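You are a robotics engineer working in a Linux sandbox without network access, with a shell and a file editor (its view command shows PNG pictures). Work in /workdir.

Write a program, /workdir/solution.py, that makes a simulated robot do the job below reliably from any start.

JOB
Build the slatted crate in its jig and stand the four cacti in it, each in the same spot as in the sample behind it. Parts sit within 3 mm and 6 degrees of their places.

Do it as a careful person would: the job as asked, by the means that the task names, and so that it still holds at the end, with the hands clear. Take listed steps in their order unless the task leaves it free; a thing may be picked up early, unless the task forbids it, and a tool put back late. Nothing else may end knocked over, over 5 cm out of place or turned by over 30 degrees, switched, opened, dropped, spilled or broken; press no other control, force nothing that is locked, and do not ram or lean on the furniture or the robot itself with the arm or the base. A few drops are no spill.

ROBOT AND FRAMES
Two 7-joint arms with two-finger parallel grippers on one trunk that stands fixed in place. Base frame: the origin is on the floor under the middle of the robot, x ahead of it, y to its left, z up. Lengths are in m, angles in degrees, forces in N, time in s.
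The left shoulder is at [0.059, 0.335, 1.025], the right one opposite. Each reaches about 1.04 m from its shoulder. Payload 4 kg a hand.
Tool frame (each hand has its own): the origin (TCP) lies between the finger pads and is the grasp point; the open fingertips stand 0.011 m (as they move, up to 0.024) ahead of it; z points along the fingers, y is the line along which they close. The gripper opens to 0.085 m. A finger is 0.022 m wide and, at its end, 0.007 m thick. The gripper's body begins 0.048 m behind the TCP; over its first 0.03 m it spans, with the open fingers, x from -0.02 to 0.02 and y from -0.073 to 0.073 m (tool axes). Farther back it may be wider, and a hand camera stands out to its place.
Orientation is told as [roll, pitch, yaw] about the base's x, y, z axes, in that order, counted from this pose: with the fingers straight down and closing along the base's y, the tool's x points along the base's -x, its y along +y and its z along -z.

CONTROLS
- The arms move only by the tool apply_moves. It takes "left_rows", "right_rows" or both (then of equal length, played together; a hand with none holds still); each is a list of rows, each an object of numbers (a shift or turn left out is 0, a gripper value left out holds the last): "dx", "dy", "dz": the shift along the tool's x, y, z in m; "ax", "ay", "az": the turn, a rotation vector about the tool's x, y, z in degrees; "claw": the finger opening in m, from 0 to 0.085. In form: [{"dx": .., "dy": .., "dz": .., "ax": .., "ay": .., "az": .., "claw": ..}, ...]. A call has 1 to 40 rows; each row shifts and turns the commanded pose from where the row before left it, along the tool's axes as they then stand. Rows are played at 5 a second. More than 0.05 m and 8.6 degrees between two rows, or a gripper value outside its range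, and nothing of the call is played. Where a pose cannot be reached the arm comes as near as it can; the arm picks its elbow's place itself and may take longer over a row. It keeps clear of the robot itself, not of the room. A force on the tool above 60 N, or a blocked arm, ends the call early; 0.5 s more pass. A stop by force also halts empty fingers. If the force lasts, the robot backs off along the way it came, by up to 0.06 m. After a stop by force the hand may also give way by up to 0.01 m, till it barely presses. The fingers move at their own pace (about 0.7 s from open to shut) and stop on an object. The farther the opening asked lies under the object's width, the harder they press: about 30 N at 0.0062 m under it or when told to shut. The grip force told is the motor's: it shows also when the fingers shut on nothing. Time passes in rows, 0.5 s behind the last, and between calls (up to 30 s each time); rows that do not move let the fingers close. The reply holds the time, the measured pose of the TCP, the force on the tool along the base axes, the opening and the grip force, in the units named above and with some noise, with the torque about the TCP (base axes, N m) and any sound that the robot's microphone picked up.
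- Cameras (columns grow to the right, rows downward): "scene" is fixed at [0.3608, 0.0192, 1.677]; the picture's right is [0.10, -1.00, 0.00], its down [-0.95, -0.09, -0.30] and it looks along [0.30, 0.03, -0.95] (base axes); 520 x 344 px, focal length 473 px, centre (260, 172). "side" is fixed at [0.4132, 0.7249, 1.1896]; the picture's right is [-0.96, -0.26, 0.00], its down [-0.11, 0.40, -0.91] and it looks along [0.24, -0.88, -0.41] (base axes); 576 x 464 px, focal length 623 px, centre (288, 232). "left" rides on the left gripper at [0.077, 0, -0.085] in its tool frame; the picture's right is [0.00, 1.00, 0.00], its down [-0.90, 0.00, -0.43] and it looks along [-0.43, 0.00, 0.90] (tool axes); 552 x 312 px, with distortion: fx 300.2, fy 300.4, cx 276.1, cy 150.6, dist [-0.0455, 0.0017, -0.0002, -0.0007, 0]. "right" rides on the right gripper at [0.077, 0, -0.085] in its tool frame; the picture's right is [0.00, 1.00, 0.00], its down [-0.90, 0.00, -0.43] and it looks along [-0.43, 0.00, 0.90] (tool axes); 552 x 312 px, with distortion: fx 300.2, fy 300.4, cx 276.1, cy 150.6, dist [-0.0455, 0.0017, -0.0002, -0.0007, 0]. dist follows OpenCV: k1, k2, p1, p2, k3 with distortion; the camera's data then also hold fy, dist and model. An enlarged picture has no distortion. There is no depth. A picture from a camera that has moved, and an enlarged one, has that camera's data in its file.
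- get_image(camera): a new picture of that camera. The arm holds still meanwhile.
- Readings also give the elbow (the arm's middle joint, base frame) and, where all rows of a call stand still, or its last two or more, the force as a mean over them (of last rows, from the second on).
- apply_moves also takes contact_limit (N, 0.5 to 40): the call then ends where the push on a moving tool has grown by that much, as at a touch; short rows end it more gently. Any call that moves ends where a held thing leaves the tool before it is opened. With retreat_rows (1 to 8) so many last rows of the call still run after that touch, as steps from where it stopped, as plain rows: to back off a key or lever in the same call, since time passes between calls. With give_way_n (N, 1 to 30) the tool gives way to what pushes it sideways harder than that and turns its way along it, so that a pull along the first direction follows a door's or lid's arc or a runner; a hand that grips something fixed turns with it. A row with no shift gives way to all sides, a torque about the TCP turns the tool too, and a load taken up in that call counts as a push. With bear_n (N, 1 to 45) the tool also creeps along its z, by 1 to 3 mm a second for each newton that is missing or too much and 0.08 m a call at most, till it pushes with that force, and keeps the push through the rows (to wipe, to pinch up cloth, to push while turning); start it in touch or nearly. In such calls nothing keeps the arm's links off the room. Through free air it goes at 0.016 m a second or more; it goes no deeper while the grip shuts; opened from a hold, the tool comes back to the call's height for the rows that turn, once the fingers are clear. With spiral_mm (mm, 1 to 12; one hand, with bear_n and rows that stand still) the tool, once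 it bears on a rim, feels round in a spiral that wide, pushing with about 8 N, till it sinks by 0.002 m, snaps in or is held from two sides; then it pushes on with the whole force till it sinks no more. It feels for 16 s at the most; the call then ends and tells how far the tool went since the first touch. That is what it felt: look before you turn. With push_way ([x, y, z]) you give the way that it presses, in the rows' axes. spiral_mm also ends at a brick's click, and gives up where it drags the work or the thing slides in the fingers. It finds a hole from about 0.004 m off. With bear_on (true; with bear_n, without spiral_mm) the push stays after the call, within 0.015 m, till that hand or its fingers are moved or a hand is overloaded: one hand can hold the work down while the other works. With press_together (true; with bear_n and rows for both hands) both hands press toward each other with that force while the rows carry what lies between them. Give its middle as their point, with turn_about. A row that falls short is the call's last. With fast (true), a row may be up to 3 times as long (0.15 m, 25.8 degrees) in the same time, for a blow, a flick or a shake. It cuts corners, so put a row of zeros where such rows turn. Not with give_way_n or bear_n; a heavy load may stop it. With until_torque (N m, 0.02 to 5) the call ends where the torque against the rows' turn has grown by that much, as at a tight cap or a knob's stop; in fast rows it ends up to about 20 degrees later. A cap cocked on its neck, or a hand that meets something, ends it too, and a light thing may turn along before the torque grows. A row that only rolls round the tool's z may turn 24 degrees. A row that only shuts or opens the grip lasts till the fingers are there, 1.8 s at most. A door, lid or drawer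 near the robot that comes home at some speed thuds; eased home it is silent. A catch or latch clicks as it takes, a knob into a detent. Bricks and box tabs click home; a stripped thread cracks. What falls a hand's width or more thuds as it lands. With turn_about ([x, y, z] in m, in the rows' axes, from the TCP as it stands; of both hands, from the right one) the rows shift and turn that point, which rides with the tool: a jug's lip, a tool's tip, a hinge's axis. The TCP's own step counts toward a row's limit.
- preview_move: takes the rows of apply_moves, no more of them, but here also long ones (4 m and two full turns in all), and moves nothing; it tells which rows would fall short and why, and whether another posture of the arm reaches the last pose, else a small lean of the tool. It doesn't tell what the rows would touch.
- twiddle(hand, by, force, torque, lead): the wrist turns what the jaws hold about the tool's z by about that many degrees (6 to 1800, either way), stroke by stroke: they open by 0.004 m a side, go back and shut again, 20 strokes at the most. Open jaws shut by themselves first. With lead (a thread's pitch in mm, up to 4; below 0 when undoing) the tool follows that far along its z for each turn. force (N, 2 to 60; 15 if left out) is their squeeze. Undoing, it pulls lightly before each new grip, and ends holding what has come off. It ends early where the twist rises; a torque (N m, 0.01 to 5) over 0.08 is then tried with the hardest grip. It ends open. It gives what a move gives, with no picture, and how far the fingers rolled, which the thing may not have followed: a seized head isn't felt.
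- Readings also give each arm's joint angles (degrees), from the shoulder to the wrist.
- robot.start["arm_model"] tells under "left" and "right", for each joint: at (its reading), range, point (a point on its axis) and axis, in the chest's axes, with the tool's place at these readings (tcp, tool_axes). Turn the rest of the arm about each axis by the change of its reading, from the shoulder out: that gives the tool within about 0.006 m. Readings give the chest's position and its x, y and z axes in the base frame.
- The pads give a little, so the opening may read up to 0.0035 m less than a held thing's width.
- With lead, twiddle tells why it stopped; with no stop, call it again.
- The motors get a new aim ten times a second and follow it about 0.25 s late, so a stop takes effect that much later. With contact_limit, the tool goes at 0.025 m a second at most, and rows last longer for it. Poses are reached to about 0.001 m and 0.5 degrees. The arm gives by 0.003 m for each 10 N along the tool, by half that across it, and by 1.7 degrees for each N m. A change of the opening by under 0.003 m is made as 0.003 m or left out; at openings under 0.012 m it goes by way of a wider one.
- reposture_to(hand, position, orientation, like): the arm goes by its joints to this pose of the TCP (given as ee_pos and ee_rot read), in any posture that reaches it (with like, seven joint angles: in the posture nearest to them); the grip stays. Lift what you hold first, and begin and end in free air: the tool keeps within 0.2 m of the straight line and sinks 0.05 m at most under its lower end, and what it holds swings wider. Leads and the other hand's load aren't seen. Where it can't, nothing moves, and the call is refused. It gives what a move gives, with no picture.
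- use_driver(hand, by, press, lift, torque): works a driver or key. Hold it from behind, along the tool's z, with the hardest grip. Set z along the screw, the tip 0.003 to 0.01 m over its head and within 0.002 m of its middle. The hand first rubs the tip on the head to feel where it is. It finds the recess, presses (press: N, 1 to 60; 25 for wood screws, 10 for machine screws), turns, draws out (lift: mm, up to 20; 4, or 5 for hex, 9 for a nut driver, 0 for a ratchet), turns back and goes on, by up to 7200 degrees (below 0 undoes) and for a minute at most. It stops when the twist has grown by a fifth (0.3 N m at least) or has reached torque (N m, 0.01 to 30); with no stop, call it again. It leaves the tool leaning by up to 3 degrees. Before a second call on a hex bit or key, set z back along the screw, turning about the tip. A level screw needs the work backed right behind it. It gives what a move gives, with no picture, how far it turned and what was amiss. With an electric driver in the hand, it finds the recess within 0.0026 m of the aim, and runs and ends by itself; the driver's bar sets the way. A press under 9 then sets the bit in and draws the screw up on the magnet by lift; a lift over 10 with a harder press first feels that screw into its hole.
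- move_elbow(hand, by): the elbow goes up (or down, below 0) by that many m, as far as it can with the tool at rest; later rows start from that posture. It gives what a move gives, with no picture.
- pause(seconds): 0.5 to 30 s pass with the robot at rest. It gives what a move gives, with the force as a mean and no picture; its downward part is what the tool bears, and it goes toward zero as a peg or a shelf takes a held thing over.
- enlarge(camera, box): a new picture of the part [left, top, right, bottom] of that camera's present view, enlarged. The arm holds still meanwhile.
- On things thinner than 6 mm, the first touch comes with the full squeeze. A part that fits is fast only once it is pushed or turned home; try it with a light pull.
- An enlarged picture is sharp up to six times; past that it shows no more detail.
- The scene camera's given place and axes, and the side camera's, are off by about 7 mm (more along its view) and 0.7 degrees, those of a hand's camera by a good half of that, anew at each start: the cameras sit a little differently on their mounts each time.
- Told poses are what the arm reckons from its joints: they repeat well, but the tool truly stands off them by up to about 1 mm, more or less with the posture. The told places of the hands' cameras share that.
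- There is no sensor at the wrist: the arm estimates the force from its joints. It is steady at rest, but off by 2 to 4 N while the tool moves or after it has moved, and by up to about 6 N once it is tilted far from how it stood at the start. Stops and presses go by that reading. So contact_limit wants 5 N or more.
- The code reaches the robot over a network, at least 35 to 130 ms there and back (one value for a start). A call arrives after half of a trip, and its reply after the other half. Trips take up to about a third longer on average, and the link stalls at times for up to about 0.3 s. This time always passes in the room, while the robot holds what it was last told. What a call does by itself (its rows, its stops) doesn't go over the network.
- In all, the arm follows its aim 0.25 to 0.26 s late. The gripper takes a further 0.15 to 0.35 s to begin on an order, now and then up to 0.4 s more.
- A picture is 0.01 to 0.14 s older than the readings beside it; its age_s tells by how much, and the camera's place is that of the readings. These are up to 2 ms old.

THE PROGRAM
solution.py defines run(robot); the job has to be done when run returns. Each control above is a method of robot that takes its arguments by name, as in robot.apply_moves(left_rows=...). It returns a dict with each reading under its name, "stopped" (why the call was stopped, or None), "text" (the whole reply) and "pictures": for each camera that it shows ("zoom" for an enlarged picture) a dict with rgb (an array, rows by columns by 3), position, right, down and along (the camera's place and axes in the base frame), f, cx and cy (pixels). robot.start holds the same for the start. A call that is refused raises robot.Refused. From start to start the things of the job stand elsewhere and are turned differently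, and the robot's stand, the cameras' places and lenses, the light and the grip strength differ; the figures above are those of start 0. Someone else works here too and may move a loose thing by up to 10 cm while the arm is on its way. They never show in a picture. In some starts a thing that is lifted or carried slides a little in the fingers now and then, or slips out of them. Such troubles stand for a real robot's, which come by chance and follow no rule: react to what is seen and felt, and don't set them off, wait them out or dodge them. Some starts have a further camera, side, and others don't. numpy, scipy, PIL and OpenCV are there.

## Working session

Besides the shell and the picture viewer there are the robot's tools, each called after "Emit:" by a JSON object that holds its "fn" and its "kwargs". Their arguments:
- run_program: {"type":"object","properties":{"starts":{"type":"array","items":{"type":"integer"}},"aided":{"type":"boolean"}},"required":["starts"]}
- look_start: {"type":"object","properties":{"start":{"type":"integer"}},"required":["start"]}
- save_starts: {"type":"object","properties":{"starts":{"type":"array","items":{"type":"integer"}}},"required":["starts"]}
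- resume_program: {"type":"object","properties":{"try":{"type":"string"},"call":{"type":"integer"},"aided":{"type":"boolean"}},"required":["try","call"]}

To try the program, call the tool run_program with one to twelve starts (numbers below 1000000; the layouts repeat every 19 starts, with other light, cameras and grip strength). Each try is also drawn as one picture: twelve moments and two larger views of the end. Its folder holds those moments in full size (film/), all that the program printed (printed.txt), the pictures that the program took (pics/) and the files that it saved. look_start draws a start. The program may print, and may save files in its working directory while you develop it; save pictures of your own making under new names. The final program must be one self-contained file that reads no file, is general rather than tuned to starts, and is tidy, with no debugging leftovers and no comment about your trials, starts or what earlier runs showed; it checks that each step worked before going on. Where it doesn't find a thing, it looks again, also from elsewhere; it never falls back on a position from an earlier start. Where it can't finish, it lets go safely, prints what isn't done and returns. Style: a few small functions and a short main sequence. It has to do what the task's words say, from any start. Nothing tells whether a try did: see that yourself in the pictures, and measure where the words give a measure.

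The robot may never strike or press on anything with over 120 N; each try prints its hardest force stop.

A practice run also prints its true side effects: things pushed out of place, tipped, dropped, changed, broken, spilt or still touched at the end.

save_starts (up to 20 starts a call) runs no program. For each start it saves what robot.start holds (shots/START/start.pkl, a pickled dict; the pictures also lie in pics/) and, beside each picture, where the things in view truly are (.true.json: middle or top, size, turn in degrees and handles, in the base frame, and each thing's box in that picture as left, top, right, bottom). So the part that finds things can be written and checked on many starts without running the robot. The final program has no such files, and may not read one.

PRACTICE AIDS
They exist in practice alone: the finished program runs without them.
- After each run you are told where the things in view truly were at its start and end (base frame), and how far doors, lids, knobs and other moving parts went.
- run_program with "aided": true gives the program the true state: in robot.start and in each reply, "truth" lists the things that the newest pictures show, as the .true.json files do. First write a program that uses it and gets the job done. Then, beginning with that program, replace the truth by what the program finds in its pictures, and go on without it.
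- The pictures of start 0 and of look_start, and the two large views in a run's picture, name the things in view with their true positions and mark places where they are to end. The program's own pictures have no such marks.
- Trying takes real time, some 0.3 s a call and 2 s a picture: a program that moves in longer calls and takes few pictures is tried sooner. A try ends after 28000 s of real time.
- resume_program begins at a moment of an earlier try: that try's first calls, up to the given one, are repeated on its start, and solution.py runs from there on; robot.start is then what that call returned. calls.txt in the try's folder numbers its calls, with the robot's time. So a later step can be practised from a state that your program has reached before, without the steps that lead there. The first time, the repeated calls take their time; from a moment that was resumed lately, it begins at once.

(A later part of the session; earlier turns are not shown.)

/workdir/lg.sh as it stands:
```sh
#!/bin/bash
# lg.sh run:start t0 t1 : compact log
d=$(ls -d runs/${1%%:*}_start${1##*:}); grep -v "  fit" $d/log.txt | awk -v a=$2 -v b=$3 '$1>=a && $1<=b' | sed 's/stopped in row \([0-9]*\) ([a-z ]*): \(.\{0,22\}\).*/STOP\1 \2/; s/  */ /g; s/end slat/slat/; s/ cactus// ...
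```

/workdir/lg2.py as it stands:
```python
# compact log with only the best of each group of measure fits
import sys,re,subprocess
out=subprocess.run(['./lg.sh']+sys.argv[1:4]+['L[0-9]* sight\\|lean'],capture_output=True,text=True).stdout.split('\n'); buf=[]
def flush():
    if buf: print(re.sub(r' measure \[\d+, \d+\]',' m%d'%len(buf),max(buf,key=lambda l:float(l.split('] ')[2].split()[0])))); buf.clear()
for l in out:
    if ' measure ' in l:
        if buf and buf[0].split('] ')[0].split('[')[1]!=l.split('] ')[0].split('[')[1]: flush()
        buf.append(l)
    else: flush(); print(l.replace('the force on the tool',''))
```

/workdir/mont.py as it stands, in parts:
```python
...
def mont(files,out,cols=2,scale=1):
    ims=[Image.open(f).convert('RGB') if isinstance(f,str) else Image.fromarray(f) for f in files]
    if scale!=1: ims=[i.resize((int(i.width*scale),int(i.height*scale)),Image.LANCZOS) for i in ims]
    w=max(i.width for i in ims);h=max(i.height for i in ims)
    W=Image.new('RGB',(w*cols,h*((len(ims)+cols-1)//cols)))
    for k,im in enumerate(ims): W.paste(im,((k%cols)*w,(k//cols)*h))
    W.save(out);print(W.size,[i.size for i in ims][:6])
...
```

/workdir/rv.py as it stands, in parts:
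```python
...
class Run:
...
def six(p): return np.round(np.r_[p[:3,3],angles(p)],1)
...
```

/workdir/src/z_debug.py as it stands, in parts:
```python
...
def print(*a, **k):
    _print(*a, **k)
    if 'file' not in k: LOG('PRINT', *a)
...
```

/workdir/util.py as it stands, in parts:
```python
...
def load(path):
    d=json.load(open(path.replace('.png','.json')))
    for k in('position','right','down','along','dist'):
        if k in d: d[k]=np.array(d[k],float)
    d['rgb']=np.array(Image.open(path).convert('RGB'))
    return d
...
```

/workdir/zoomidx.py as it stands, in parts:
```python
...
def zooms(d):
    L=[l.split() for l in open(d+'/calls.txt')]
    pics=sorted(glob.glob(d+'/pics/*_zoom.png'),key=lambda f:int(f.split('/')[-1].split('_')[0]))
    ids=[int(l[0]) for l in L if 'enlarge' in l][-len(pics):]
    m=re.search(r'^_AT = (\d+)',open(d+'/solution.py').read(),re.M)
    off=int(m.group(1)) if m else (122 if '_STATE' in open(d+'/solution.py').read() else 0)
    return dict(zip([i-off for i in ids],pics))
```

```bash
cd /workdir && sed -n 300,560p src/e_job.py; cat src/z_debug.py
```

```text
    def hand_over(self, giver, part, grip, pose):
        """Pass the held part to the other hand, at that pose."""
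        taker, lying = giver.other, part.pose
        for hand, goal, opening in ((giver, pose @ inv(part.held), None), (taker, pose @ grip.pose, grip.wide)):
            start = hand.over(goal, 70 * (hand is taker))
            if not (hand.travel(hand.hanging(start), opening=opening) and hand.move(start, 20)):
                raise Stuck("the hands cannot be brought together")
        part.pose = giver.pose @ part.held
        try:
            self.pinch(taker, part, grip, 70)
            giver.grip(part.grip.loose)
            taker.load, part.grip, part.held = part, grip, inv(grip.pose)
            giver.move(giver.aim @ frame(z=60), 8)
        finally:
            part.pose = lying
            for hand in (giver, taker) if taker.load else (taker, giver):
                hand.move(hand.hanging(hand.aim), 20)

    def hover(self, hand, part, grip, rise):
        hand.other.rest()
        hand.go(hand.over(part.pose @ grip.pose, rise), opening=grip.wide)
        if abs(hand.opening - grip.wide) > 3:
            hand.grip(grip.wide)

    def look_over(self, hand, part):
        """Correct a part's pose from the hand above it; gives how far off it was."""
        view = hand.look(part.spheres()[:, :3], 20)
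        if part.tilt < 10:
            pose, score = part.standing(view, part.pose, part.slack)
        else:
            pivot = frame(*(part.pose @ part.middle)[:3, 3])
            pose, _ = locate([view], part.shape, part.pose, (10, 10, 0, 0, 0, 6), pivot)
            pose, score = locate([view], part.shape, pose, (2, 2, 4, 2, 2, 1), pivot)
        if score < 0.4:
            raise Lost(part, "it is not where it was seen")
        shift, turn = mismatch(pose @ part.middle, part.pose @ part.middle)
        part.pose = pose if part.tilt < 10 else part.resting(pose)
        if part.flat and mismatch(pose, part.slot)[0] < 4:
            part.slot = pose
        return max(shift, turn / 3)

    def pinch(self, hand, part, grip, rise):
        """Come down by touch and shut the fingers on a part; if they catch on something else, a little higher."""
        goal = part.pose @ grip.pose
        hand.move(hand.over(goal, rise), 5)
        free = hand.feel(goal, 4, 8)
        if free or hand.pose[2, 3] - goal[2, 3] < LANDING * grip.fallen:
            for higher in (0 if free else tuck(grip.wide) - tuck(grip.width), 2):
                if higher:
                    hand.move(raised(hand.aim, higher))
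                hand.grip(max(grip.width - SQUEEZE, 0))
                if hand.holds(grip):
                    return
                hand.grip(grip.wide)
        hand.move(hand.over(goal, rise), 8)
        raise Lost(part, "the fingers did not get hold of it")

    def lift(self, hand, part, grip, rise):
        hand.load, part.grip = part, grip
        part.held = part.squared(inv(hand.pose) @ part.pose)
        hand.move(hand.over(hand.aim, 10), 2.5)
        hand.move(hand.over(part.pose @ grip.pose, rise), 5)

    def ferry(self, hand, part, pose):
        """Carry the held part to a pose, passing over everything on the table."""
        hanging = hand.pose[2, 3] - part.lowest(hand.pose @ part.held)
        hand.go(hand.over(pose @ inv(part.held), 0), OVER_ALL + hanging)

    def let_go(self, hand, part, pose, rise):
        hand.grip(part.grip.loose)
        part.pose = pose
        hand.move(hand.over(hand.aim, rise), 8)

    def stand(self, hand, part, goal):
        """Set the held part down by touch alone."""
        self.ferry(hand, part, raised(goal, part.rise))
        hand.feel(raised(goal, -3) @ inv(part.held), 3, 6)
        self.let_go(hand, part, goal, part.rise)

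    def watch(self, hand, spheres):
        """Bring the other hand's camera to where it sees a thing at this hand's fingers from the side."""
        watcher, body, points = hand.other, hand.spheres(), carry(inv(hand.pose), spheres[:, :3])
        target = spheres[:, :3].mean(axis=0) + [0, 0, 20]

        def cost(pose):
            unseen = struck(hand_boxes(hand.opening), (inv(hand.pose) @ pose @ watcher.camera)[:3, 3], points, 1).mean()
            cramped, sideways = max(75 - clearance([pose], AJAR, body), 0), abs(pose[:3, 0] @ hand.pose[:3, 1])
            return watcher.strain(pose) / 4 + cramped / 10 + 4 * unseen + norm(pose[:3, 3] - target) / 200 - 2 * sideways

        best = min((watcher.aiming(target, distance, yaw * watcher.side, -32)
                    for yaw in (-20, 0, 20, 245, 270, 295, 320) for distance in (340, 390, 450)), key=cost)
        if mismatch(watcher.pose, best)[0] > 30:
            watcher.travel(best, opening=AJAR)

    def sight(self, hand, spheres, walls=True):
        """A picture of a part in the crate, set right by floor and walls, and how far off those seemed to stand."""
        view = hand.look(np.r_[spheres[:, :3], carry(self.crate, lattice([-48, 48], [-62, 62], [0, 59]))], 10)
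        bodies = [spheres] + [part.spheres() for part in self.parts if part.done]
        marks = FLOOR_EDGES[view.clear_of(bodies, carry(self.crate, FLOOR_EDGES[:, 0]))]
        if walls and all(side.done for side in self.sides):
            marks = np.r_[marks, WALL_EDGES[view.clear_of([spheres], carry(self.crate, WALL_EDGES[:, 0]))]]
        offset = locate([view], wooden(marks), self.crate, (4, 4, 0.1, 0.1, 0.1, 1.5))[0] @ inv(self.crate)
        view.pose = inv(offset) @ view.pose
        view.screens += [(inv(self.crate) @ view.pose, WALL_BOXES)] * walls
        return view, offset

    def measure(self, hand, part):
        """See from both hands how the part lies in one; gives how far the crate seems to stand off from it."""
        spheres = shifted(hand.pose @ part.held, part.bulk)
        self.watch(hand, spheres)
        (own, offset), (other, _) = self.sight(hand, spheres), self.sight(hand.other, spheres)
        holder = inv(offset) @ hand.pose
        pivot = frame(*carry(holder, [(0, 0, 10)])[0], yaw=angles(holder)[2])
        pose, score = fit_held([own, other], part, holder @ part.squared(part.held), pivot)
        if score < 0.25:
            raise Stuck("it cannot be seen in the hand")
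        part.held = inv(holder) @ pose
        return offset

    def dip(self, hand, part, seat):
        """Dip a slat into its grooves and look again: one that catches turns in the fingers, too lightly to be felt."""
        before, free = part.held, hand.feel(raised(seat, part.entry - 14), 3, 7)
        hand.move(raised(seat, part.entry), 4)
        self.measure(hand, part)
        return free and part.apart(before, part.held) < 4

    def lower(self, hand, part, seats):
        """Lower the hand by touch toward each in turn of some poses that may seat its part; True once one does."""
        for seat in seats:
            hand.move(raised(seat, part.clear), 4)
            if isinstance(part, Slat) and not self.dip(hand, part, seat):
                break
            hand.feel(raised(seat, 3), 4, 7)
            if hand.pose[2, 3] - seat[2, 3] < part.leeway + 1.8:
                hand.feel(raised(seat, -6), 1.5, 7)
            if hand.pose[2, 3] - seat[2, 3] < part.leeway:
                return True
            if hand.pose[2, 3] - seat[2, 3] < part.clear - 6:
                hand.move(raised(hand.aim, 8), 2)
                break
        hand.move(raised(seat, part.entry), 4)
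        return False

    def insert(self, hand, part, goal):
        """Line the held part up by sight and lower it into its seat, a little more aside at each new try."""
        self.ferry(hand, part, raised(goal, part.entry))
        part.pose, asides = goal, itertools.cycle(ASIDES)
        for _ in range(16):
            before = part.held
            offset = self.measure(hand, part)
            if isinstance(part, Cactus):
                goal = goal @ frame(yaw=angles(inv(before) @ part.held)[2])
            seat = offset @ goal @ inv(part.held)
            if hand.stretch(seat) > REACH or clearance([seat], part.grip.loose, self.obstacles([part])) < 0.5:
                raise Stuck("it has turned too far in the fingers")
            if part.apart(before, part.held) >= 4:
                hand.travel(raised(seat, part.entry), hand.pose[2, 3])
            elif self.lower(hand, part, (next(asides) @ seat for _ in range(part.pokes))):
                return self.let_go(hand, part, goal, part.entry)
        raise Stuck("it will not go in")

    def judge(self, views, part):
        """Settle from some views whether a part sits in its seat."""
        pose, score = locate(views, part.model, part.pose, part.settle, part.pose @ part.foot)
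        off = inv(self.crate @ part.seat @ part.foot) @ pose @ part.foot
        part.done = score > 0.3 and norm(off[:3, 3] / part.tolerance) < 1 and off[2, 2] > np.cos(np.radians(6))
        if score <= 0.3:
            raise Lost(part, "it cannot be seen in its seat")
        part.pose = pose

    def lean(self, views, side):
        upright = self.crate @ side.seat
        pose, _ = locate(views, side.model, upright, (1, 0.5, 0.5, 7, 0, 0.5), upright @ side.foot)
        return abs(angles(inv(upright) @ pose)[0])

    def inspect(self, hand, part):
        """See from both hands whether a part has stayed in its seat; a side that leans is stood upright."""
        planted = isinstance(part, Cactus)
        views = [self.sight(camera, part.spheres(), planted)[0] for camera in (hand, hand.other)]
        self.judge(views, part)
        for side in self.sides * 2:
            if side.done and not planted and self.lean(views, side) > 1.4 and self.straighten(side):
                views = [self.sight(camera, side.spheres(), walls=False)[0] for camera in self.hands]

    def review(self):
        """Look at the finished crate from both sides, for a cactus that a later one has put out of place."""
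        cacti = [part for part in self.parts if isinstance(part, Cactus)]
        self.overlook(*self.crate[:2, 3])
        views = [self.sight(hand, np.concatenate([cactus.spheres() for cactus in cacti]))[0] for hand in self.hands]
        for cactus in cacti:
            with contextlib.suppress(Lost):
                self.judge(views, cactus)

    def straighten(self, side):
        """Stand a side upright by shutting the fingers on it where it belongs; False if no hand can get at it."""
        side.pose = upright = self.crate @ side.seat
        grips = [grip._replace(wide=24) for grip in side.grips]
        plan = best_plan(self.hands, side, grips, [(upright, 0.0)], self.obstacles([side]))
        if plan:
            self.hover(plan.hand, side, plan.grip, side.rise)
            side.pose, side.grip = self.sight(plan.hand, side.spheres(), walls=False)[1] @ upright, plan.grip
            self.pinch(plan.hand, side, plan.grip, side.rise)
            self.let_go(plan.hand, side, upright, side.rise)
            self.watch(plan.hand, side.spheres())
        return plan is not None

    def put_back(self):
        """Set down whatever is held: as it lay, or where it can stand. A wooden part levels itself as it lands."""
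        for hand in self.hands:
            part = hand.load
            if part:
                if part.flat and not part.grip.fallen:
                    part.held = inv(part.grip.pose)
                goals = [(part.pose, 0.0)] if part.grip.fallen else self.parking(part) or self.seats(part)
                self.stand(hand, part, min(goals, key=lambda goal: hand.strain(goal[0] @ inv(part.held)))[0])

    def go_at(self, part):
        """The next thing to do toward seating a part."""
        if part.pose is None:
            raise Lost(part, "it has not been found")
        plan = self.fetch(part, self.seats(part)) if part.tilt < 55 else None
        if plan is None and part.tilt > 20:
            plan = self.rescue(part)
        if plan is None:
            return self.clear_the_way(part)
        self.insert(plan.hand, part, plan.goal)
        self.inspect(plan.hand, part)

    def install(self, part):
        """Go at a part until it is seen to sit in its place."""
        self.before = self.glance()
        for _ in range(12):
            try:
                self.put_back()
                self.go_at(part)
            except Stuck as reason:
                print(f"{part.name}: {reason}")
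                if isinstance(reason, Lost):
                    self.search(reason.part)
            if part.done:
                return
        raise Stuck(f"the {part.name} could not be put in its place")


def run(robot):
    job = Job(robot)
    try:
        job.survey()
        for part in job.parts:
            job.install(part)
        job.review()
        for cactus in job.loose_cacti():
            job.install(cactus)
    except (Stuck, robot.Refused) as reason:
        left = ", ".join(part.name for part in job.parts if not part.done) or "the whole job"
        print(f"Stopped, as {reason}. Not done: {left}.")
    for step in (job.put_back, *(hand.rest for hand in job.hands)):
        with contextlib.suppress(Stuck, robot.Refused):
            step()


# ======== debug wrapper (not part of the final file)
import pickle, time, traceback, os
_log = open('log.txt', 'w'); _n = [0]; _truth = {}; _t = [0.0]; _pic = [0]
np.set_printoptions(precision=1, suppress=True, linewidth=200)
def LOG(*a):
    print('%5.0f' % _t[0], *a, file=_log); _log.flush()
def _six(p): return np.r_[p[:3, 3], angles(p)]
class _Robot:
    def __init__(s, r): s.r = r; s.start = r.start; s.Refused = r.Refused; s.calls = 0; s.note(r.start)
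    def note(s, o):
        if 'time' in o: _t[0] = o['time']
        if 'truth' in o:
            _truth['now'] = o['truth']
            for x in o['truth']:
                if 'cactus' in x['name']:
                    c = 1000 * np.array(x['centre']); old = _truth.get(x['name']); _truth[x['name']] = c
                    if old is not None and norm(old - c) > 4 and x['foot_top_z'][0] < 0.735: LOG('MOVED', x['name'], old, c, 'tilt', x['tilt'])
    def __getattr__(s, name):
        def call(**k):
            try: o = getattr(s.r, name)(**k)
            except Exception as e:
                LOG('REFUSED', name, str(e)[:300]); raise
            s.calls += 1; s.note(o); _pic[0] = s.calls
            if name not in ('enlarge', 'pause'):
                h = 'left' if 'left_rows' in k or k.get('hand') == 'left' else 'right'
                head = ' | '.join(l for l in o['text'].split('\n') if l.strip() and not l.startswith(('time', 'left_', 'right_', 'chest', 'left joints', 'right joints')))
                if name != 'apply_moves' or o['stopped'] or 'contact_limit' in k or 'claw' in k[h + '_rows'][0] and 'dx' not in k[h + '_rows'][0] or len(head) > 60:
                    LOG('  #%d' % s.calls, name[:5], h[0], k.get('contact_limit', ''), (1000 * np.array(o[h + '_ee_pos'])), 'F', o[h + '_wrist_force'], 'w %.1f' % (1000 * o[h + '_gripper_width']), 'g', o[h + '_grasp_force'], o['stopped'] or '', head[:400], o[h + '_joint angles'] if 'reach' in head else '')
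            return o
        return call
_View = View.__init__
def _vi(s, *a):
    _View(s, *a); s.id = _pic[0]; s._hands = a[2]
View.__init__ = _vi
def _dump(v): return dict(id=v.id, told=v.told, pose=v.pose.copy(), f=v.f, centre=v.centre, free=np.packbits(v.free), hands=v._hands)
_rec = []; _extra = []
_locate = locate
def locate(views, model, guess, spread, pivot=None):
    t = time.time(); pose, score = _locate(views, model, guess, spread, pivot)
    import sys
    f = sys._getframe(1); who = f.f_code.co_name
    if who == '<listcomp>' and f.f_back.f_code.co_name != 'fit_cactus': f = f.f_back; who = f.f_code.co_name
    if who == 'fit_held': who = 'measure'
    if who == 'standing': f = f.f_back; who = f.f_code.co_name if f.f_code.co_name != '<listcomp>' else 'fit_standing'
    if who not in ('fit_cactus', 'calibrate', 'fit_standing', 'fit_fallen') and f.f_back.f_code.co_name != 'fit_cactus':
        part = f.f_locals.get('part'); part = f.f_locals.get('side', part); isp = part is not None and model in (part.model, part.outline, part.shape)
        pv = guess if pivot is None else pivot
        extra = ''
        if isp and 'now' in _truth:
            mid = carry(pose, [(0, 0, 0)])[0]; key = part.name.split()[0] if 'cactus' in part.name else part.name
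            c = [x for x in _truth['now'] if key in x['name'] and 'dresser' not in x['name']]
            if c:
                x = min(c, key=lambda x: norm(1000 * np.array(x['centre'][:2]) - mid[:2]))
                extra = 'true %s top %.0f yaw %s tilt %s' % (1000 * np.array(x['centre']), 1000 * x['foot_top_z'][1], x['yaw'], x['tilt'])
        LOG('  L%d' % len(_rec), who[:7], [v.id for v in views], part.name if isp else 'marks', 'd', _six(inv(pv) @ pose @ inv(guess) @ pv), '%.2f' % score, _six(pose) if isp else '', extra)
        _rec.append(dict(views=[_dump(v) for v in views], guess=guess, pose=pose, spread=spread, pivot=pivot, name=part.name if isp else 'marks',
                         traces=[(tr[0].id, tr[0].pixels(carry(pose, tr[2])).astype('f4')) for tr in traced(views, model, pose)], truth=_truth.get('now')))
    return pose, score
_fit = fit_cactus; _fits = []
def fit_cactus(views, kind, spot, w):
    name = [k for k in KINDS if KINDS[k] is kind][0]
    r = _fit(views, kind, spot, w); r[1] > 0.4 and LOG('  fit', [v.id for v in views], spot[:2], name, _six(r[0])[[0, 1, 5]], '%.2f' % r[1])
    _fits.append(dict(views=[_dump(v) for v in views], spot=spot, name=name, truth=_truth.get('now'))); return r
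_best = best_plan
def best_plan(hands, part, *a, **k):
    t = time.time(); p = _best(hands, part, *a, **k)
    LOG('plan', part.name, *(('%.1f' % p.cost, p.hand.name, p.hand.turn_of(part.pose @ p.grip.pose), p.hand.turn_of(p.goal @ p.grip.pose), p.grip.width, p.goal[:3, 3]) if p else [None]), '%.1fs' % (time.time() - t)); return p
_resc = best_rescue
def best_rescue(hands, part, goals, spheres, fixtures, place):
    t = time.time(); r = _resc(hands, part, goals, spheres, fixtures, place)
    if r:
        m = meeting(r[0], r[1], r[2].grip, place)[0]
        LOG('rescue', r[0].name, 'w', r[1].width, _six(part.pose @ r[1].pose), 'meet', _six(m @ r[1].pose), _six(m @ r[2].grip.pose), '%.1fs' % (time.time() - t))
    else: LOG('rescue None')
    return r
def _near(part, p):
    key = part.name.split()[0] if 'cactus' in part.name else part.name
    c = [x for x in _truth.get('now', []) if key in x['name'] and 'dresser' not in x['name']]
    if not c or p is None: return ''
    x = min(c, key=lambda x: norm(1000 * np.array(x['centre']) - (p @ part.middle)[:3, 3]))
    return 'mid %s tilt %.0f true %s tilt %s' % ((p @ part.middle)[:3, 3], np.degrees(np.arccos(np.clip(p[2, 2], -1, 1))), 1000 * np.array(x['centre']), x['tilt'])
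def _wrapfit(name):
    f = globals()[name]
    def g(views, part, guess):
        p, s = f(views, part, guess); LOG('fallen', name[4:], 'X%d' % len(_extra), part.name, (guess @ part.middle)[:3, 3], _near(part, p), '%.2f' % s)
        _extra.append(dict(name=part.name, how=name, guess=guess, spot=(guess @ part.middle)[:3, 3], pose=p, views=[_dump(v) for v in views], truth=_truth.get('now'))); return p, s
    globals()[name] = g
_wrapfit('fit_fallen')
_leads = Job.leads
def _leads2(s, part):
    _extra.append(dict(name=part.name, how='leads', scan=[_dump(v) for v in s.views], earlier=[_dump(v) for v in s.before if hasattr(v, 'id')], truth=_truth.get('now'), state=pickle.dumps(_state(s))))
    LOG('leads X%d' % (len(_extra) - 1), [(x['name'][-10:], x['centre'], x['tilt']) for x in _truth.get('now', []) if x['tilt'] > 3 and 'dresser' not in x['name']])
    return _leads(s, part)
Job.leads = _leads2
def _wrap(name):
    f = globals()[name]
    def g(*a):
        r = f(*a); LOG(name, *[(_six(x) if getattr(x, 'shape', 0) == (4, 4) else x) for x in (r if isinstance(r, tuple) else [r])]); return r
    globals()[name] = g
for _k in ('find_fixture', 'find_sample', 'best_order', 'calibrate'): _wrap(_k)
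_print = print
def print(*a, **k):
    _print(*a, **k)
    if 'file' not in k: LOG('PRINT', *a)
import copy
_states = {}
def _bare(r): return {k: v for k, v in r.items() if k not in ('pictures', 'truth')}
def _state(job):
    hs = []
    for h in job.hands:
        lens = copy.copy(h.lens); lens.rgb = lens.shades = lens.colours = lens.free = None; lens.white = lens.white.astype('u1') * 0
        hs.append(dict(name=h.name, reading=_bare(h.reading), side=h.side, aim=h.aim, shoulder=h.shoulder, mount=h.mount, camera=h.camera, lens=dict(lens.__dict__)))
    return dict(hands=hs, start=_bare(job.hands[0].robot.start), crate=job.crate, sample=job.sample,
                parts=[(type(p).__name__, p.name, p.pose, p.seat, p.done) for p in job.parts], fixtures=job.fixtures)
_go_at = Job.go_at
def _go(s, part):
    if 'views' not in _states: _states['views'] = pickle.dumps([(cv2.imencode('.jpg', v.rgb.astype('u1'), [1, 97])[1].tobytes(), _dump(v)) for v in s.first_views])
    n = s.hands[0].robot.calls; _states[n] = pickle.dumps(_state(s)); LOG('state', n, part.name)
    return _go_at(s, part)
Job.go_at = _go
def _restore(robot, blob):
    st = pickle.loads(blob); job = Job.__new__(Job); robot.start = st['start']; robot.calls = _CALL; job.hands = []
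    for d in st['hands']:
        h = Hand.__new__(Hand); h.__dict__.update(d); h.robot = robot; h.load = None
        h.lens = View.__new__(View); h.lens.__dict__.update(d['lens']); job.hands.append(h)
    job.hands = tuple(job.hands); job.hands[0].other, job.hands[1].other = job.hands[::-1]
    job.crate, job.sample, job.views, job.parts, job.fixtures = st['crate'], st['sample'], [], [], st.get('fixtures'); job.first_views = []
    for jpg, v in pickle.loads(_VIEWS) if '_VIEWS' in globals() else []:
        t = v['told']; job.first_views.append(View(dict(rgb=cv2.imdecode(np.frombuffer(jpg, 'u1'), 1), right=t[:3, 0], down=t[:3, 1], along=t[:3, 2], position=t[:3, 3] / 1000, f=v['f'], cx=v['centre'][0] + .5, cy=v['centre'][1] + .5), inv(t) @ v['pose'], v['hands']))
    job.views = job.first_views; job.before = []
    if job.first_views and job.first_views[0].pose[0, 3] > job.first_views[2].pose[0, 3]: job.first_views = job.first_views[2:] + job.first_views[:2]
    for cls, name, pose, seat, done in st['parts']:
        p = Cactus(name.split()[0], seat) if cls == 'Cactus' else globals()[cls](name, pose, seat)
        p.pose, p.done = pose, done; job.parts.append(p)
    if job.fixtures is None:
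        y = job.crate[1, 3]; job.fixtures = [shifted(job.crate, JIG_BULK), shifted(frame(683, y + 185, TABLE), SLAT_RACK_BULK), shifted(frame(752, y - 195, TABLE), SIDE_RACK_BULK)]
    return job
_run = run
def run(robot):
    t = time.time()
    try: _run(_Robot(robot))
    except Exception:
        LOG(traceback.format_exc()); raise
    finally:
        pickle.dump(dict(rec=_rec, fits=_fits, states=_states, extra=_extra), open('rec.pkl', 'wb')); LOG('real time %.0f' % (time.time() - t))
_end = _run
def _run(robot):
    _end(robot)
    seen = {}
    for r in _rec:
        for x in r['truth'] or []:
            if 'side' in x['name'] or 'floor' in x['name']: seen[(x['name'], x['centre'][0] > 0.68 and 'side' in x['name'])] = x
    LOG('END', [(x['name'][-5:], x['centre'], x['tilt']) for x in seen.values()])
```

```bash
cd /workdir && sed -i "s/(122 if '_STATE' in open(d+'\/solution.py').read() else 0)/(122 if re.search(r'^_STATE =',open(d+'\/solution.py').read(),re.M) else 0)/" zoomidx.py && cat zoomidx.py && cat t78.py && cat tests/stress.py && cat mkt.sh && cat rs.sh && cat rv.py | head -60
```

```text
import glob,re
def zooms(d):
    L=[l.split() for l in open(d+'/calls.txt')]
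    pics=sorted(glob.glob(d+'/pics/*_zoom.png'),key=lambda f:int(f.split('/')[-1].split('_')[0]))
    ids=[int(l[0]) for l in L if 'enlarge' in l][-len(pics):]
    m=re.search(r'^_AT = (\d+)',open(d+'/solution.py').read(),re.M)
    off=int(m.group(1)) if m else (122 if re.search(r'^_STATE =',open(d+'/solution.py').read(),re.M) else 0)
    return dict(zip([i-off for i in ids],pics))
# show the change masks of a 'leads' record
from t73 import *
ims=[]
for a in sys.argv[1:]:
    run,i=a.split('/'); r=Run(run); e=pickle.load(open(r.d+'/rec.pkl','rb'))['extra'][int(i)]; part=make(e['name'])
    for v,b in zip(e['scan'],e['earlier']):
        v=r.view(v); w=v.since(r.view(b)); ims+=[v.rgb.astype('u1'),(np.dstack([w.colours[part.look[0][0]]*255*w.free]*2+[80*(1-w.free)+w.colours[part.look[0][0]]*175])).astype('u1')]
mont(ims,'v/a.png',4,0.85)
_drop = dict(plan=[], left=None)
_lift = Job.lift
def _lift2(s, hand, part, *a):
    _drop['left'] = _drop['plan'].pop(0) if _drop['plan'] and part is _drop['part'] else None
    return _lift(s, hand, part, *a)
Job.lift = _lift2
_play = Hand.play
def _play2(s, rows, **k):
    n = _drop['left']
    if n is None or not s.load or k: return _play(s, rows, **k)
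    if n >= len(rows) - 1:
        _drop['left'] = max(n - len(rows) - 2, 0); return _play(s, rows, **k)
    _drop['left'] = None; w = s.opening
    rows = [dict(r) for r in rows[:n + 3]]; rows[n]['claw'] = (w + 8) / 1000
    _play(s, rows, **k); _play(s, [{'dx': 0.0}]); _play(s, [{'claw': 0.0}, {'dx': 0.0}]); LOG('DROPPED at', _six(s.pose))
    return False
Hand.play = _play2
def _stress(job, seed, share):
    rng = np.random.default_rng(seed); bad = []; out = []
    for part in [p for p in job.parts if not p.done]:
        if isinstance(part, Slat) and any(isinstance(b, Side) or b.seat[1, 3] == part.seat[1, 3] for b in bad): continue
        n = int(rng.integers(6, 46)); _drop.update(plan=[n] if rng.random() < share else [], part=part); tag = len(_drop['plan']); t = _t[0]
        try: job.install(part)
        except Stuck as e: bad.append(part)
        if tag or not part.done: out.append('%s n%d@%d %s' % (part.name.split()[0], n, t, 'ok' if part.done else 'FAIL'))
        if len(bad) > 1: break
    job.put_back()
    for h in job.hands: h.rest()
    _print(out)
def print(*a, **k):
    if 'file' in k: _print(*a, **k)
    else: LOG('PRINT', *a)
def _run(robot):
    if '_STATE' in globals(): job = _restore(robot, _STATE)
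    else: job = Job(robot); job.survey()
    _stress(job, int(1e4 * abs(job.hands[0].mount[0, 3])) + SEED, SHARE)
SEED, SHARE = 0, 0.7
#!/bin/bash
# mkt.sh test.py [run:start call] : solution = final + debug + test (with a saved state)
cd /workdir; ./mk.sh >/dev/null
if [ -n "$2" ]; then python3 - "$2" "$3" >> solution.py <<'P'
import sys,glob,pickle,base64,zlib
d=glob.glob('runs/'+sys.argv[1].replace(':','*_start'))[0]; S=pickle.load(open(d+'/rec.pkl','rb'))['states']
print('_AT = 0'); print('_CALL =', sys.argv[2])
print('import base64, zlib\n_STATE = zlib.decompress(base64.b64decode(%r))'%base64.b64encode(zlib.compress(S[int(sys.argv[2])])))
if 'views' in S: print('_VIEWS = base64.b64decode(%r)'%base64.b64encode(S['views']))
P
fi
cat $1 >> solution.py; python3 -m py_compile solution.py && echo ok
#!/bin/bash
# rs.sh run:start [t0 t1] : recovery summary
d=$(ls -d runs/${1%%:*}_start${1##*:}); awk -v a=${2:-0} -v b=${3:-99999} '$1>=a && $1<=b' $d/log.txt | grep "DROPPED\|PRINT\|leads\|fallen\|rescue\|REFUSED\|Error\|thud" | sed 's/  */ /g; s/end slat/slat/g; s/ cactus//g; s/-0\. /0 /g; s/\[ /[/g; s/\([0-9]\)\.[0-9]\([] ]\)/\1\2/g; s/\. / /g;s/\.\]/]/g' | cut -c1-150 | awk '{k=$0; sub(/^ *[0-9]+ /,"",k); if(k!=p1 && k!=p2)print; p2=p1; p1=k}'
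# rebuild views of a recorded run for offline tests
import glob,pickle,numpy as np,cv2
from PIL import Image
from dv import *
class Run:
    def __init__(s,name):
        s.d=glob.glob('runs/'+name.replace(':','*_start'))[0]; D=pickle.load(open(s.d+'/rec.pkl','rb')); s.rec=D['rec']; s.fits=D['fits']
        s.Z=__import__("zoomidx").zooms(s.d)
    def view(s,v):
        t=v['told']; pic=dict(rgb=np.array(Image.open(s.Z[v['id']]).convert('RGB')),right=t[:3,0],down=t[:3,1],along=t[:3,2],position=t[:3,3]/1000,f=v['f'],cx=v['centre'][0]+.5,cy=v['centre'][1]+.5)
        o=View(pic,inv(t)@v['pose'],v['hands']); o.id=v['id']; return o
    def views(s,i): return [s.view(v) for v in s.rec[i]['views']]
def draw(view,model,poses,k=1.5,r=9):
    im=cv2.resize(view.rgb.astype(np.uint8),None,fx=k,fy=k,interpolation=cv2.INTER_CUBIC)
    for pose,c in zip(poses,[(255,0,0),(0,60,255),(255,255,0)]):
        for _,_,pts,_ in traced([view],model,pose):
            for u,w in (view.pixels(carry(pose,pts))+.5)*k-.5: cv2.circle(im,(int(u*8),int(w*8)),r,c,-1,cv2.LINE_AA,3)
    return im
def six(p): return np.round(np.r_[p[:3,3],angles(p)],1)
import json
def raw(r,i,ref):
    """view of zoom id i, taken by the same hand as the recorded view ref (k: 0 left, 1 right)"""
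    v,k=ref; J=json.load(open(r.Z[i][:-4]+'.json')); J['rgb']=np.array(Image.open(r.Z[i]).convert('RGB'))
    o=View(J,inv(v['told'])@v['pose'],[]); cam=inv(v['hands'][0][0])@v['told']
    o=View(J,inv(v['told'])@v['pose'],[(o.told@inv(cam),6)]); o.id=i; return o
def sample_views(r):
    ids=sorted(r.Z); R=[R for R in r.rec[:6] if R['name']=='marks' and R['spread'][0]==14][-1]
    k=ids.index(R['views'][1]['id'])
    return [raw(r,ids[k+1+j],(R['views'][j],j)) for j in (0,1)]
```

```bash
cd /workdir && python3 lg2.py 041:40 1140 1260 | cut -c1-260 | head -70
```

```text
 1148 #725 l [689.1 94.4 897.9] F [-0.9, 1.1, -1.0] w 0.0 g 27.5 
 1148 DROPPED at [691.7 94.4 874. 0 6.1 -179.9]
 1148 PRINT slat: it slipped out of the fingers
 1148 state 725 slat
 1148 plan slat 0.0 left [0 6. 179.8] [0 6. 180.] 3 [678.1 67.7 795.4] 0.1s
 1154 L148 look_ov [730] slat d [0.9 4.3 0.1 0 0 -0.1] 0.76 [741.8 234.4 744.8 0 0 -0.3] true [704. 88. 740.] top 745 yaw 96.0 tilt 110
 1154 PRINT slat: it is not where it was seen
 1180 leads X4 [('d slat', [0.704, 0.088, 0.74], 110)]
 1191 fallen fallen X5 slat [666.4 -424. 798.8] mid [684.1 -403.6 801.9] tilt 115 true [679. -49. 795.] tilt 0 0.19
 1201 fallen fallen X6 slat [681.4 -439.5 770. ] mid [698.6 -413.1 770.2] tilt 107 true [679. -49. 776.] tilt 0 0.17
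 1210 fallen fallen X7 slat [696.2 -455.3 741.3] mid [710. -456. 754.7] tilt 84 true [679. -49. 757.] tilt 0 0.13
 1220 fallen fallen X8 slat [659. -404.7 814.5] mid [670.9 -376.9 829.3] tilt 97 true [679. -49. 795.] tilt 0 0.31
 1237 fallen fallen X9 slat [634.5 36. 748.7] mid [645.5 8.2 754.3] tilt 0 true [679. -49. 757.] tilt 0 0.72
 1237 state 788 slat
 1237 plan slat None 0.1s
 1237 plan slat None 0.1s
 1237 plan slat None 0.2s
 1237 PRINT slat: there is no room to take it
 1237 state 788 slat
 1237 plan slat None 0.2s
 1237 plan slat None 0.1s
 1237 plan slat None 0.1s
 1237 PRINT slat: there is no room to take it
 1237 state 788 slat
 1237 plan slat None 0.2s
 1237 plan slat None 0.2s
 1237 plan slat None 0.2s
 1237 PRINT slat: there is no room to take it
 1237 state 788 slat
 1237 plan slat None 0.2s
 1237 plan slat None 0.2s
 1237 plan slat None 0.2s
 1237 PRINT slat: there is no room to take it
 1237 state 788 slat
 1237 plan slat None 0.2s
 1237 plan slat None 0.2s
 1237 plan slat None 0.2s
 1237 PRINT slat: there is no room to take it
 1237 state 788 slat
 1237 plan slat None 0.2s
 1237 plan slat None 0.2s
 1237 plan slat None 0.2s
 1237 PRINT slat: there is no room to take it
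 1237 state 788 slat
 1237 plan slat None 0.2s
 1237 plan slat None 0.2s
 1237 plan slat None 0.2s
 1237 PRINT slat: there is no room to take it
 1237 state 788 slat
 1237 plan slat None 0.2s
 1237 plan slat None 0.2s
 1237 plan slat None 0.1s
 1237 PRINT slat: there is no room to take it
 1237 state 788 slat
 1237 plan slat None 0.1s
 1237 plan slat None 0.1s
 1237 plan slat None 0.1s
 1237 PRINT slat: there is no room to take it
 1237 state 788 slat
 1237 plan slat None 0.1s
 1237 plan slat None 0.1s
 1237 plan slat None 0.2s
 1237 PRINT slat: there is no room to take it
 1256 state 798 barrel
 1256 plan barrel 2.8 left [0 8. 190.] [0 8. 168.2] 25 [660.6 32.7 738.9] 12.1s
```

```bash
cd /workdir && python3 t78.py 041:40/4 && cat t73.py | head -40
```

```text
(1876, 267) [(469, 267), (469, 267), (469, 267), (469, 267)]
# offline cases for fallen parts: name, views, before views (or None), truth entry
from rv import *
def cases(only=None):
    out=[]
    for run in ['023:3','024:1','024:16','026:7','039:110','040:33']+[l.strip() for l in open('fallen_runs.txt')]:
        r=Run(run); X=pickle.load(open(r.d+'/rec.pkl','rb'))['extra']; prev=[]
        for i,e in enumerate(X):
            key=e['name'].split()[0] if 'cactus' in e['name'] else e['name']
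            T=[x for x in e['truth'] if key in x['name']]
            new=[x for x in T if all(norm(np.subtract(x['centre'],y['centre']))>0.004 for y in prev)]
            prev=prev+e['truth'] if run[:3] in('023','040') else []
            if 'place' in e: near=e['place']
            elif 'spot' in e: near=e['spot']
            else: near=e['crate'][:3,3]
            if not (new or T): continue
            t=min(new or T,key=lambda x:norm(1000*np.array(x['centre'][:2])-near[:2]))
            if run=='024:16': t=max(T,key=lambda x:x['tilt'])
            if run=='039:110' and i>0: continue
            if run=='040:33' and i==0: t=dict(centre=[.685,-.023,.753],tilt=0,yaw=-77)
            tag='%s/%d'%(run,i)
            if only and not any(tag.startswith(o) for o in only): continue
            out.append((tag,e['name'],r,e.get('zoom',e['views']),e.get('before'),t))
    return out
def make(name):
    return Side('side',None,frame()) if name=='side' else Slat('end slat',None,frame()) if 'slat' in name else Cactus(name.split()[0],frame())
def centre(part,pose):
    return carry(pose,[(0,-6.5,-34)] if isinstance(part,Side) else [(0,0,0)] if part.flat else [(0,0,(part.bulk[:,2]+part.bulk[:,3]).max()/2)])[0]
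if __name__=='__main__':
    ims=[]
    for tag,name,r,vs,bs,t in cases(sys.argv[1:]):
        part=make(name); views=[r.view(v) for v in vs]; c=1000*np.array(t['centre']); t0=time.time()
        if bs: views=[v.since(r.view(b)) for v,b in zip(views,bs)]
        pose,score=fit_fallen(views,part,c+(7,-6,3))
        if pose is None: print(tag,name,'none'); continue
        part.pose=pose
        print('%-10s %-6s err %s tilt %3.0f/%3.0f yaw %4.0f/%4.0f score %.2f %.0fs'%(tag,name[:6],np.round(centre(part,pose)-c),part.tilt,t['tilt'],angles(pose)[2],t['yaw'],score,time.time()-t0),flush=True)
        for v in views:
            im=draw(v,part.shape,[pose],1,4); q=v.pixels(c[None])[0].astype(int)+200
            ims.append(cv2.copyMakeBorder(im,200,200,200,200,0)[q[1]-100:q[1]+100,q[0]-120:q[0]+120])
    mont(ims,'v/a.png',8,1)
```

View /workdir/v/a.png

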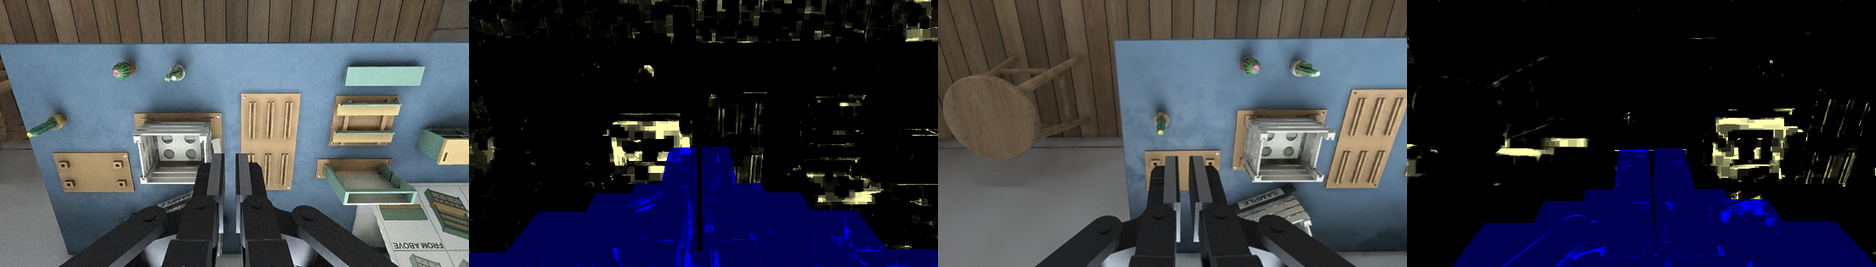

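```bash
cd /workdir && d=$(ls -d runs/041*_start40); ls $d; ls $d/pics/*_zoom.png | wc -l; grep -c enlarge $d/calls.txt; ls $d/pics | head -20; python3 - <<'E'
import pickle,glob
d=glob.glob('runs/041*_start40')[0]
e=pickle.load(open(d+'/rec.pkl','rb'))['extra'][4]
print([v['id'] for v in e['scan']],[v['id'] for v in e['earlier']])
E
grep -n enlarge $d/calls.txt | awk '{print $1,$2,$3,$4}' | sed -n 100,140p
```

```text
calls.txt
film
film.png
log.txt
pics
printed.txt
rec.pkl
solution.py
182
182
000_left.json
000_left.png
000_right.json
000_right.png
000_scene.json
000_scene.png
000_side.json
000_side.png
014_zoom.json
014_zoom.png
016_zoom.json
016_zoom.png
022_zoom.json
022_zoom.png
026_zoom.json
026_zoom.png
030_zoom.json
030_zoom.png
034_zoom.json
034_zoom.png
[748, 750, 738, 740] [707, 709]
573:573 891.2 s enlarge
582:582 913.1 s enlarge
584:584 914.2 s enlarge
591:591 927.5 s enlarge
604:604 952.5 s enlarge
606:606 953.7 s enlarge
616:616 972.5 s enlarge
627:627 993.8 s enlarge
629:629 995.0 s enlarge
632:632 997.4 s enlarge
634:634 998.5 s enlarge
639:639 1004.6 s enlarge
641:641 1005.7 s enlarge
647:647 1015.9 s enlarge
649:649 1017.0 s enlarge
658:658 1038.4 s enlarge
660:660 1039.5 s enlarge
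667:667 1053.0 s enlarge
680:680 1079.2 s enlarge
682:682 1080.4 s enlarge
687:687 1086.3 s enlarge
689:689 1087.5 s enlarge
696:696 1097.2 s enlarge
698:698 1098.3 s enlarge
707:707 1120.0 s enlarge
709:709 1121.2 s enlarge
716:716 1134.6 s enlarge
730:730 1154.6 s enlarge
738:738 1169.7 s enlarge
740:740 1170.8 s enlarge
748:748 1178.8 s enlarge
750:750 1179.9 s enlarge
758:758 1190.3 s enlarge
760:760 1191.4 s enlarge
764:764 1200.1 s enlarge
766:766 1201.2 s enlarge
770:770 1209.4 s enlarge
772:772 1210.5 s enlarge
776:776 1219.4 s enlarge
778:778 1220.5 s enlarge
786:786 1235.6 s enlarge
```

```bash
cd /workdir && d=$(ls -d runs/041*_start40); ls $d/pics/*_zoom.png | xargs -n1 basename | tr '\n' ' ' | cut -c1-2500; python3 - <<'E'
from t73 import *
r=Run('041:40')
print([(i,r.Z[i].split('/')[-1]) for i in (707,709,748,750,738,740)])
ims=[np.array(Image.open(r.Z[i]).convert('RGB')) for i in (707,709,748,750,738,740)]
mont(ims,'v/a.png',2,1.2)
E
```

```text
014_zoom.png 016_zoom.png 022_zoom.png 026_zoom.png 030_zoom.png 034_zoom.png 042_zoom.png 046_zoom.png 050_zoom.png 054_zoom.png 066_zoom.png 069_zoom.png 078_zoom.png 081_zoom.png 090_zoom.png 092_zoom.png 1001_zoom.png 1009_zoom.png 1011_zoom.png 1019_zoom.png 1021_zoom.png 1029_zoom.png 102_zoom.png 1031_zoom.png 1040_zoom.png 1042_zoom.png 1046_zoom.png 1048_zoom.png 104_zoom.png 1056_zoom.png 1058_zoom.png 1066_zoom.png 1068_zoom.png 1076_zoom.png 1078_zoom.png 113_zoom.png 115_zoom.png 120_zoom.png 122_zoom.png 131_zoom.png 133_zoom.png 142_zoom.png 144_zoom.png 153_zoom.png 156_zoom.png 165_zoom.png 167_zoom.png 176_zoom.png 178_zoom.png 187_zoom.png 189_zoom.png 198_zoom.png 200_zoom.png 208_zoom.png 219_zoom.png 234_zoom.png 236_zoom.png 247_zoom.png 249_zoom.png 258_zoom.png 260_zoom.png 267_zoom.png 284_zoom.png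 292_zoom.png 294_zoom.png 303_zoom.png 305_zoom.png 313_zoom.png 315_zoom.png 323_zoom.png 335_zoom.png 337_zoom.png 344_zoom.png 346_zoom.png 355_zoom.png 357_zoom.png 364_zoom.png 378_zoom.png 380_zoom.png 391_zoom.png 405_zoom.png 407_zoom.png 412_zoom.png 414_zoom.png 421_zoom.png 423_zoom.png 432_zoom.png 434_zoom.png 442_zoom.png 459_zoom.png 473_zoom.png 475_zoom.png 485_zoom.png 492_zoom.png 506_zoom.png 508_zoom.png 513_zoom.png 515_zoom.png 522_zoom.png 524_zoom.png 533_zoom.png 535_zoom.png 543_zoom.png 557_zoom.png 565_zoom.png 567_zoom.png 576_zoom.png 578_zoom.png 586_zoom.png 588_zoom.png 595_zoom.png 609_zoom.png 611_zoom.png 616_zoom.png 618_zoom.png 624_zoom.png 626_zoom.png 636_zoom.png 638_zoom.png 645_zoom.png 659_zoom.png 661_zoom.png 671_zoom.png 682_zoom.png 684_zoom.png 687_zoom.png 689_zoom.png 695_zoom.png 697_zoom.png 703_zoom.png 705_zoom.png 714_zoom.png 716_zoom.png 723_zoom.png 737_zoom.png 739_zoom.png 744_zoom.png 746_zoom.png 753_zoom.png 755_zoom.png 765_zoom.png 767_zoom.png 774_zoom.png 788_zoom.png 796_zoom.png 798_zoom.png 807_zoom.png 809_zoom.png 817_zoom.png 819_zoom.png 823_zoom.png 825_zoom.png 829_zoom.png 831_zoom.png 835_zoom.png 837_zoom.png 845_zoom.png 847_zoom.png 856_zoom.png 858_zoom.png 865_zoom.png 878_zoom.png 892_zoom.png 894_zoom.png 901_zoom.png 903_zoom.png 911_zoom.png 913_zoom.png 920_zoom.png 936_zoom.png 938_zoom.png 944_zoom.png 946_zoom.png 952_zoom.png 954_zoom.png 961_zoom.png 963_zoom.png 971_zoom.png 973_zoom.png 981_zoom.png 991_zoom.png 999_zoom.png 
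[(707, '765_zoom.png'), (709, '767_zoom.png'), (748, '807_zoom.png'), (750, '809_zoom.png'), (738, '796_zoom.png'), (740, '798_zoom.png')]
(1324, 1134) [(662, 378), (662, 378), (662, 378), (662, 378), (662, 378), (662, 378)]
```

View /workdir/v/a.png

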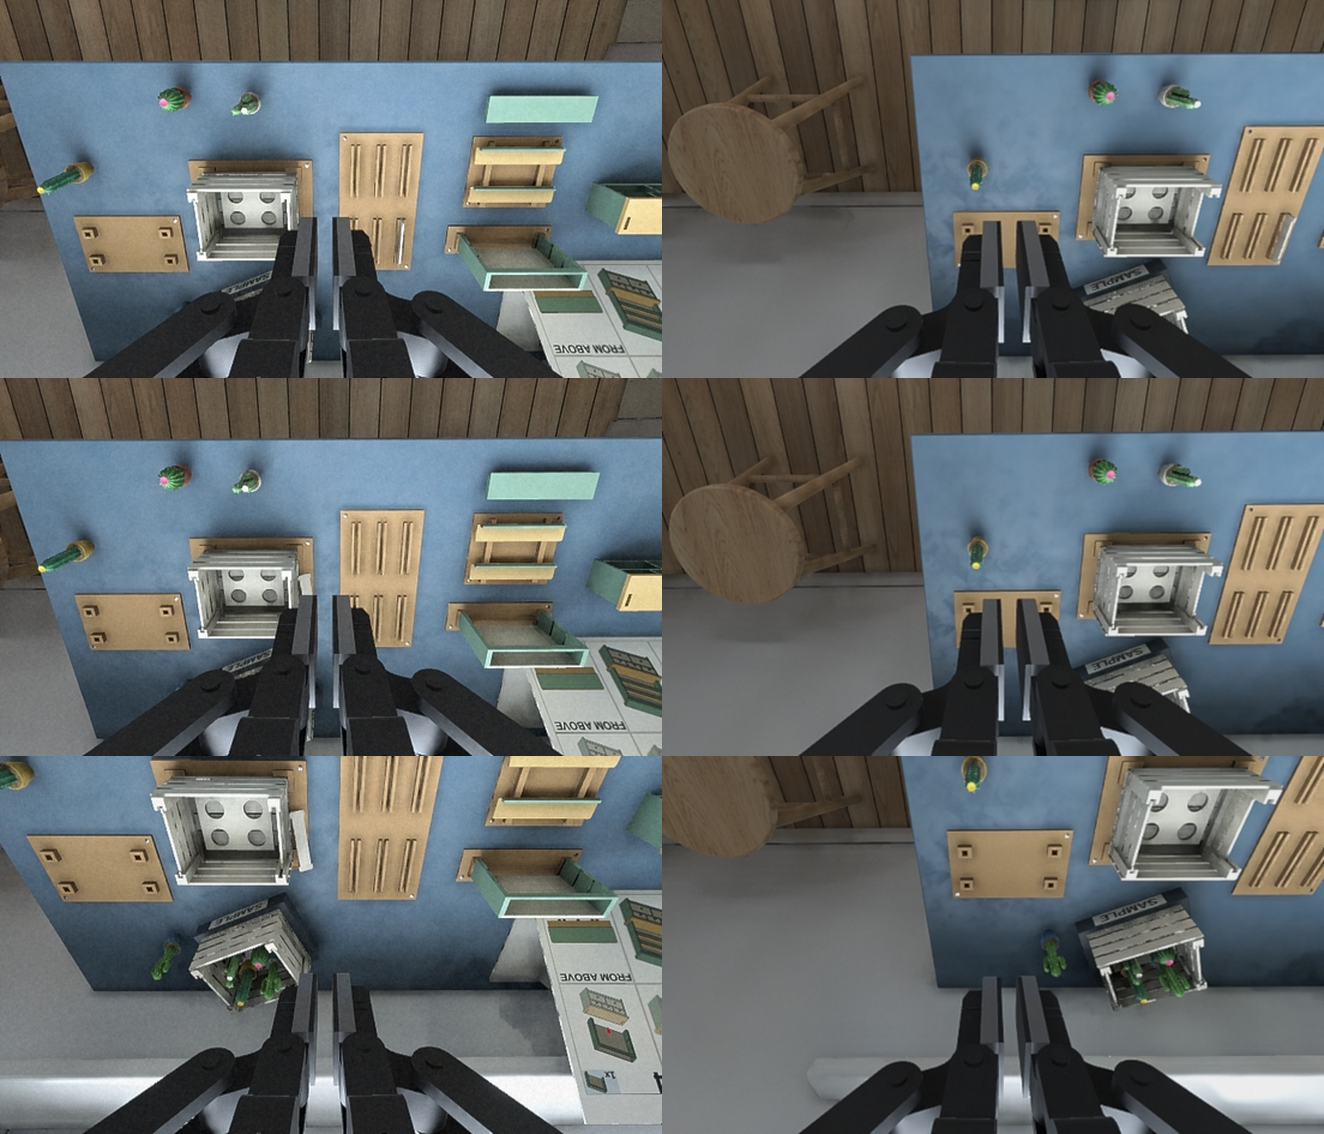

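```bash
cd /workdir && python3 - <<'E'
from t73 import *
r=Run('041:40')
e=pickle.load(open(r.d+'/rec.pkl','rb'))['extra'][4]
for v in e['scan'][:2]+e['earlier']: print(v['id'],six(v['pose']))
ims=[]
for i,b in ((707,(140,120,290,230)),(748,(140,120,290,230)),(709,(340,120,490,230)),(750,(340,120,490,230))):
    im=np.array(Image.open(r.Z[i]).convert('RGB'))[b[1]:b[3],b[0]:b[2]]; ims.append(cv2.resize(im,None,fx=4,fy=4,interpolation=cv2.INTER_CUBIC))
mont(ims,'v/a.png',2,1)
print([(x['name'],x['centre'],x['tilt'],x['yaw']) for x in e['truth'] if 'side' in x['name'] or 'floor' in x['name'] or 'slat' in x['name']])
E
```

```text
748 [ 465.1  121.  1195.7  158.7   -0.2   89.7]
750 [ 467.8 -206.4 1187.1  158.2   -0.1   89.6]
707 [ 466.   121.9 1196.2  158.9   -0.2   89.9]
709 [ 466.6 -207.  1187.3  157.9   -0.1   89.8]
(1200, 880) [(600, 440), (600, 440), (600, 440), (600, 440)]
[('slatted crate side', [0.635, 0.009, 0.773], 0, 90.0), ('slatted crate side', [0.723, 0.009, 0.773], 0, -90.0), ('eared end slat', [0.679, -0.049, 0.795], 0, -90.0), ('eared end slat', [0.679, -0.049, 0.776], 0, -91.0), ('eared end slat', [0.679, -0.049, 0.757], 0, -90.0), ('eared end slat', [0.704, 0.088, 0.74], 110, 96.0), ('eared end slat', [0.679, 0.067, 0.777], 0, -90.0), ('eared end slat', [0.679, 0.067, 0.758], 0, -90.0), ('crate floor', [0.679, 0.009, 0.742], 0, -90.0)]
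```

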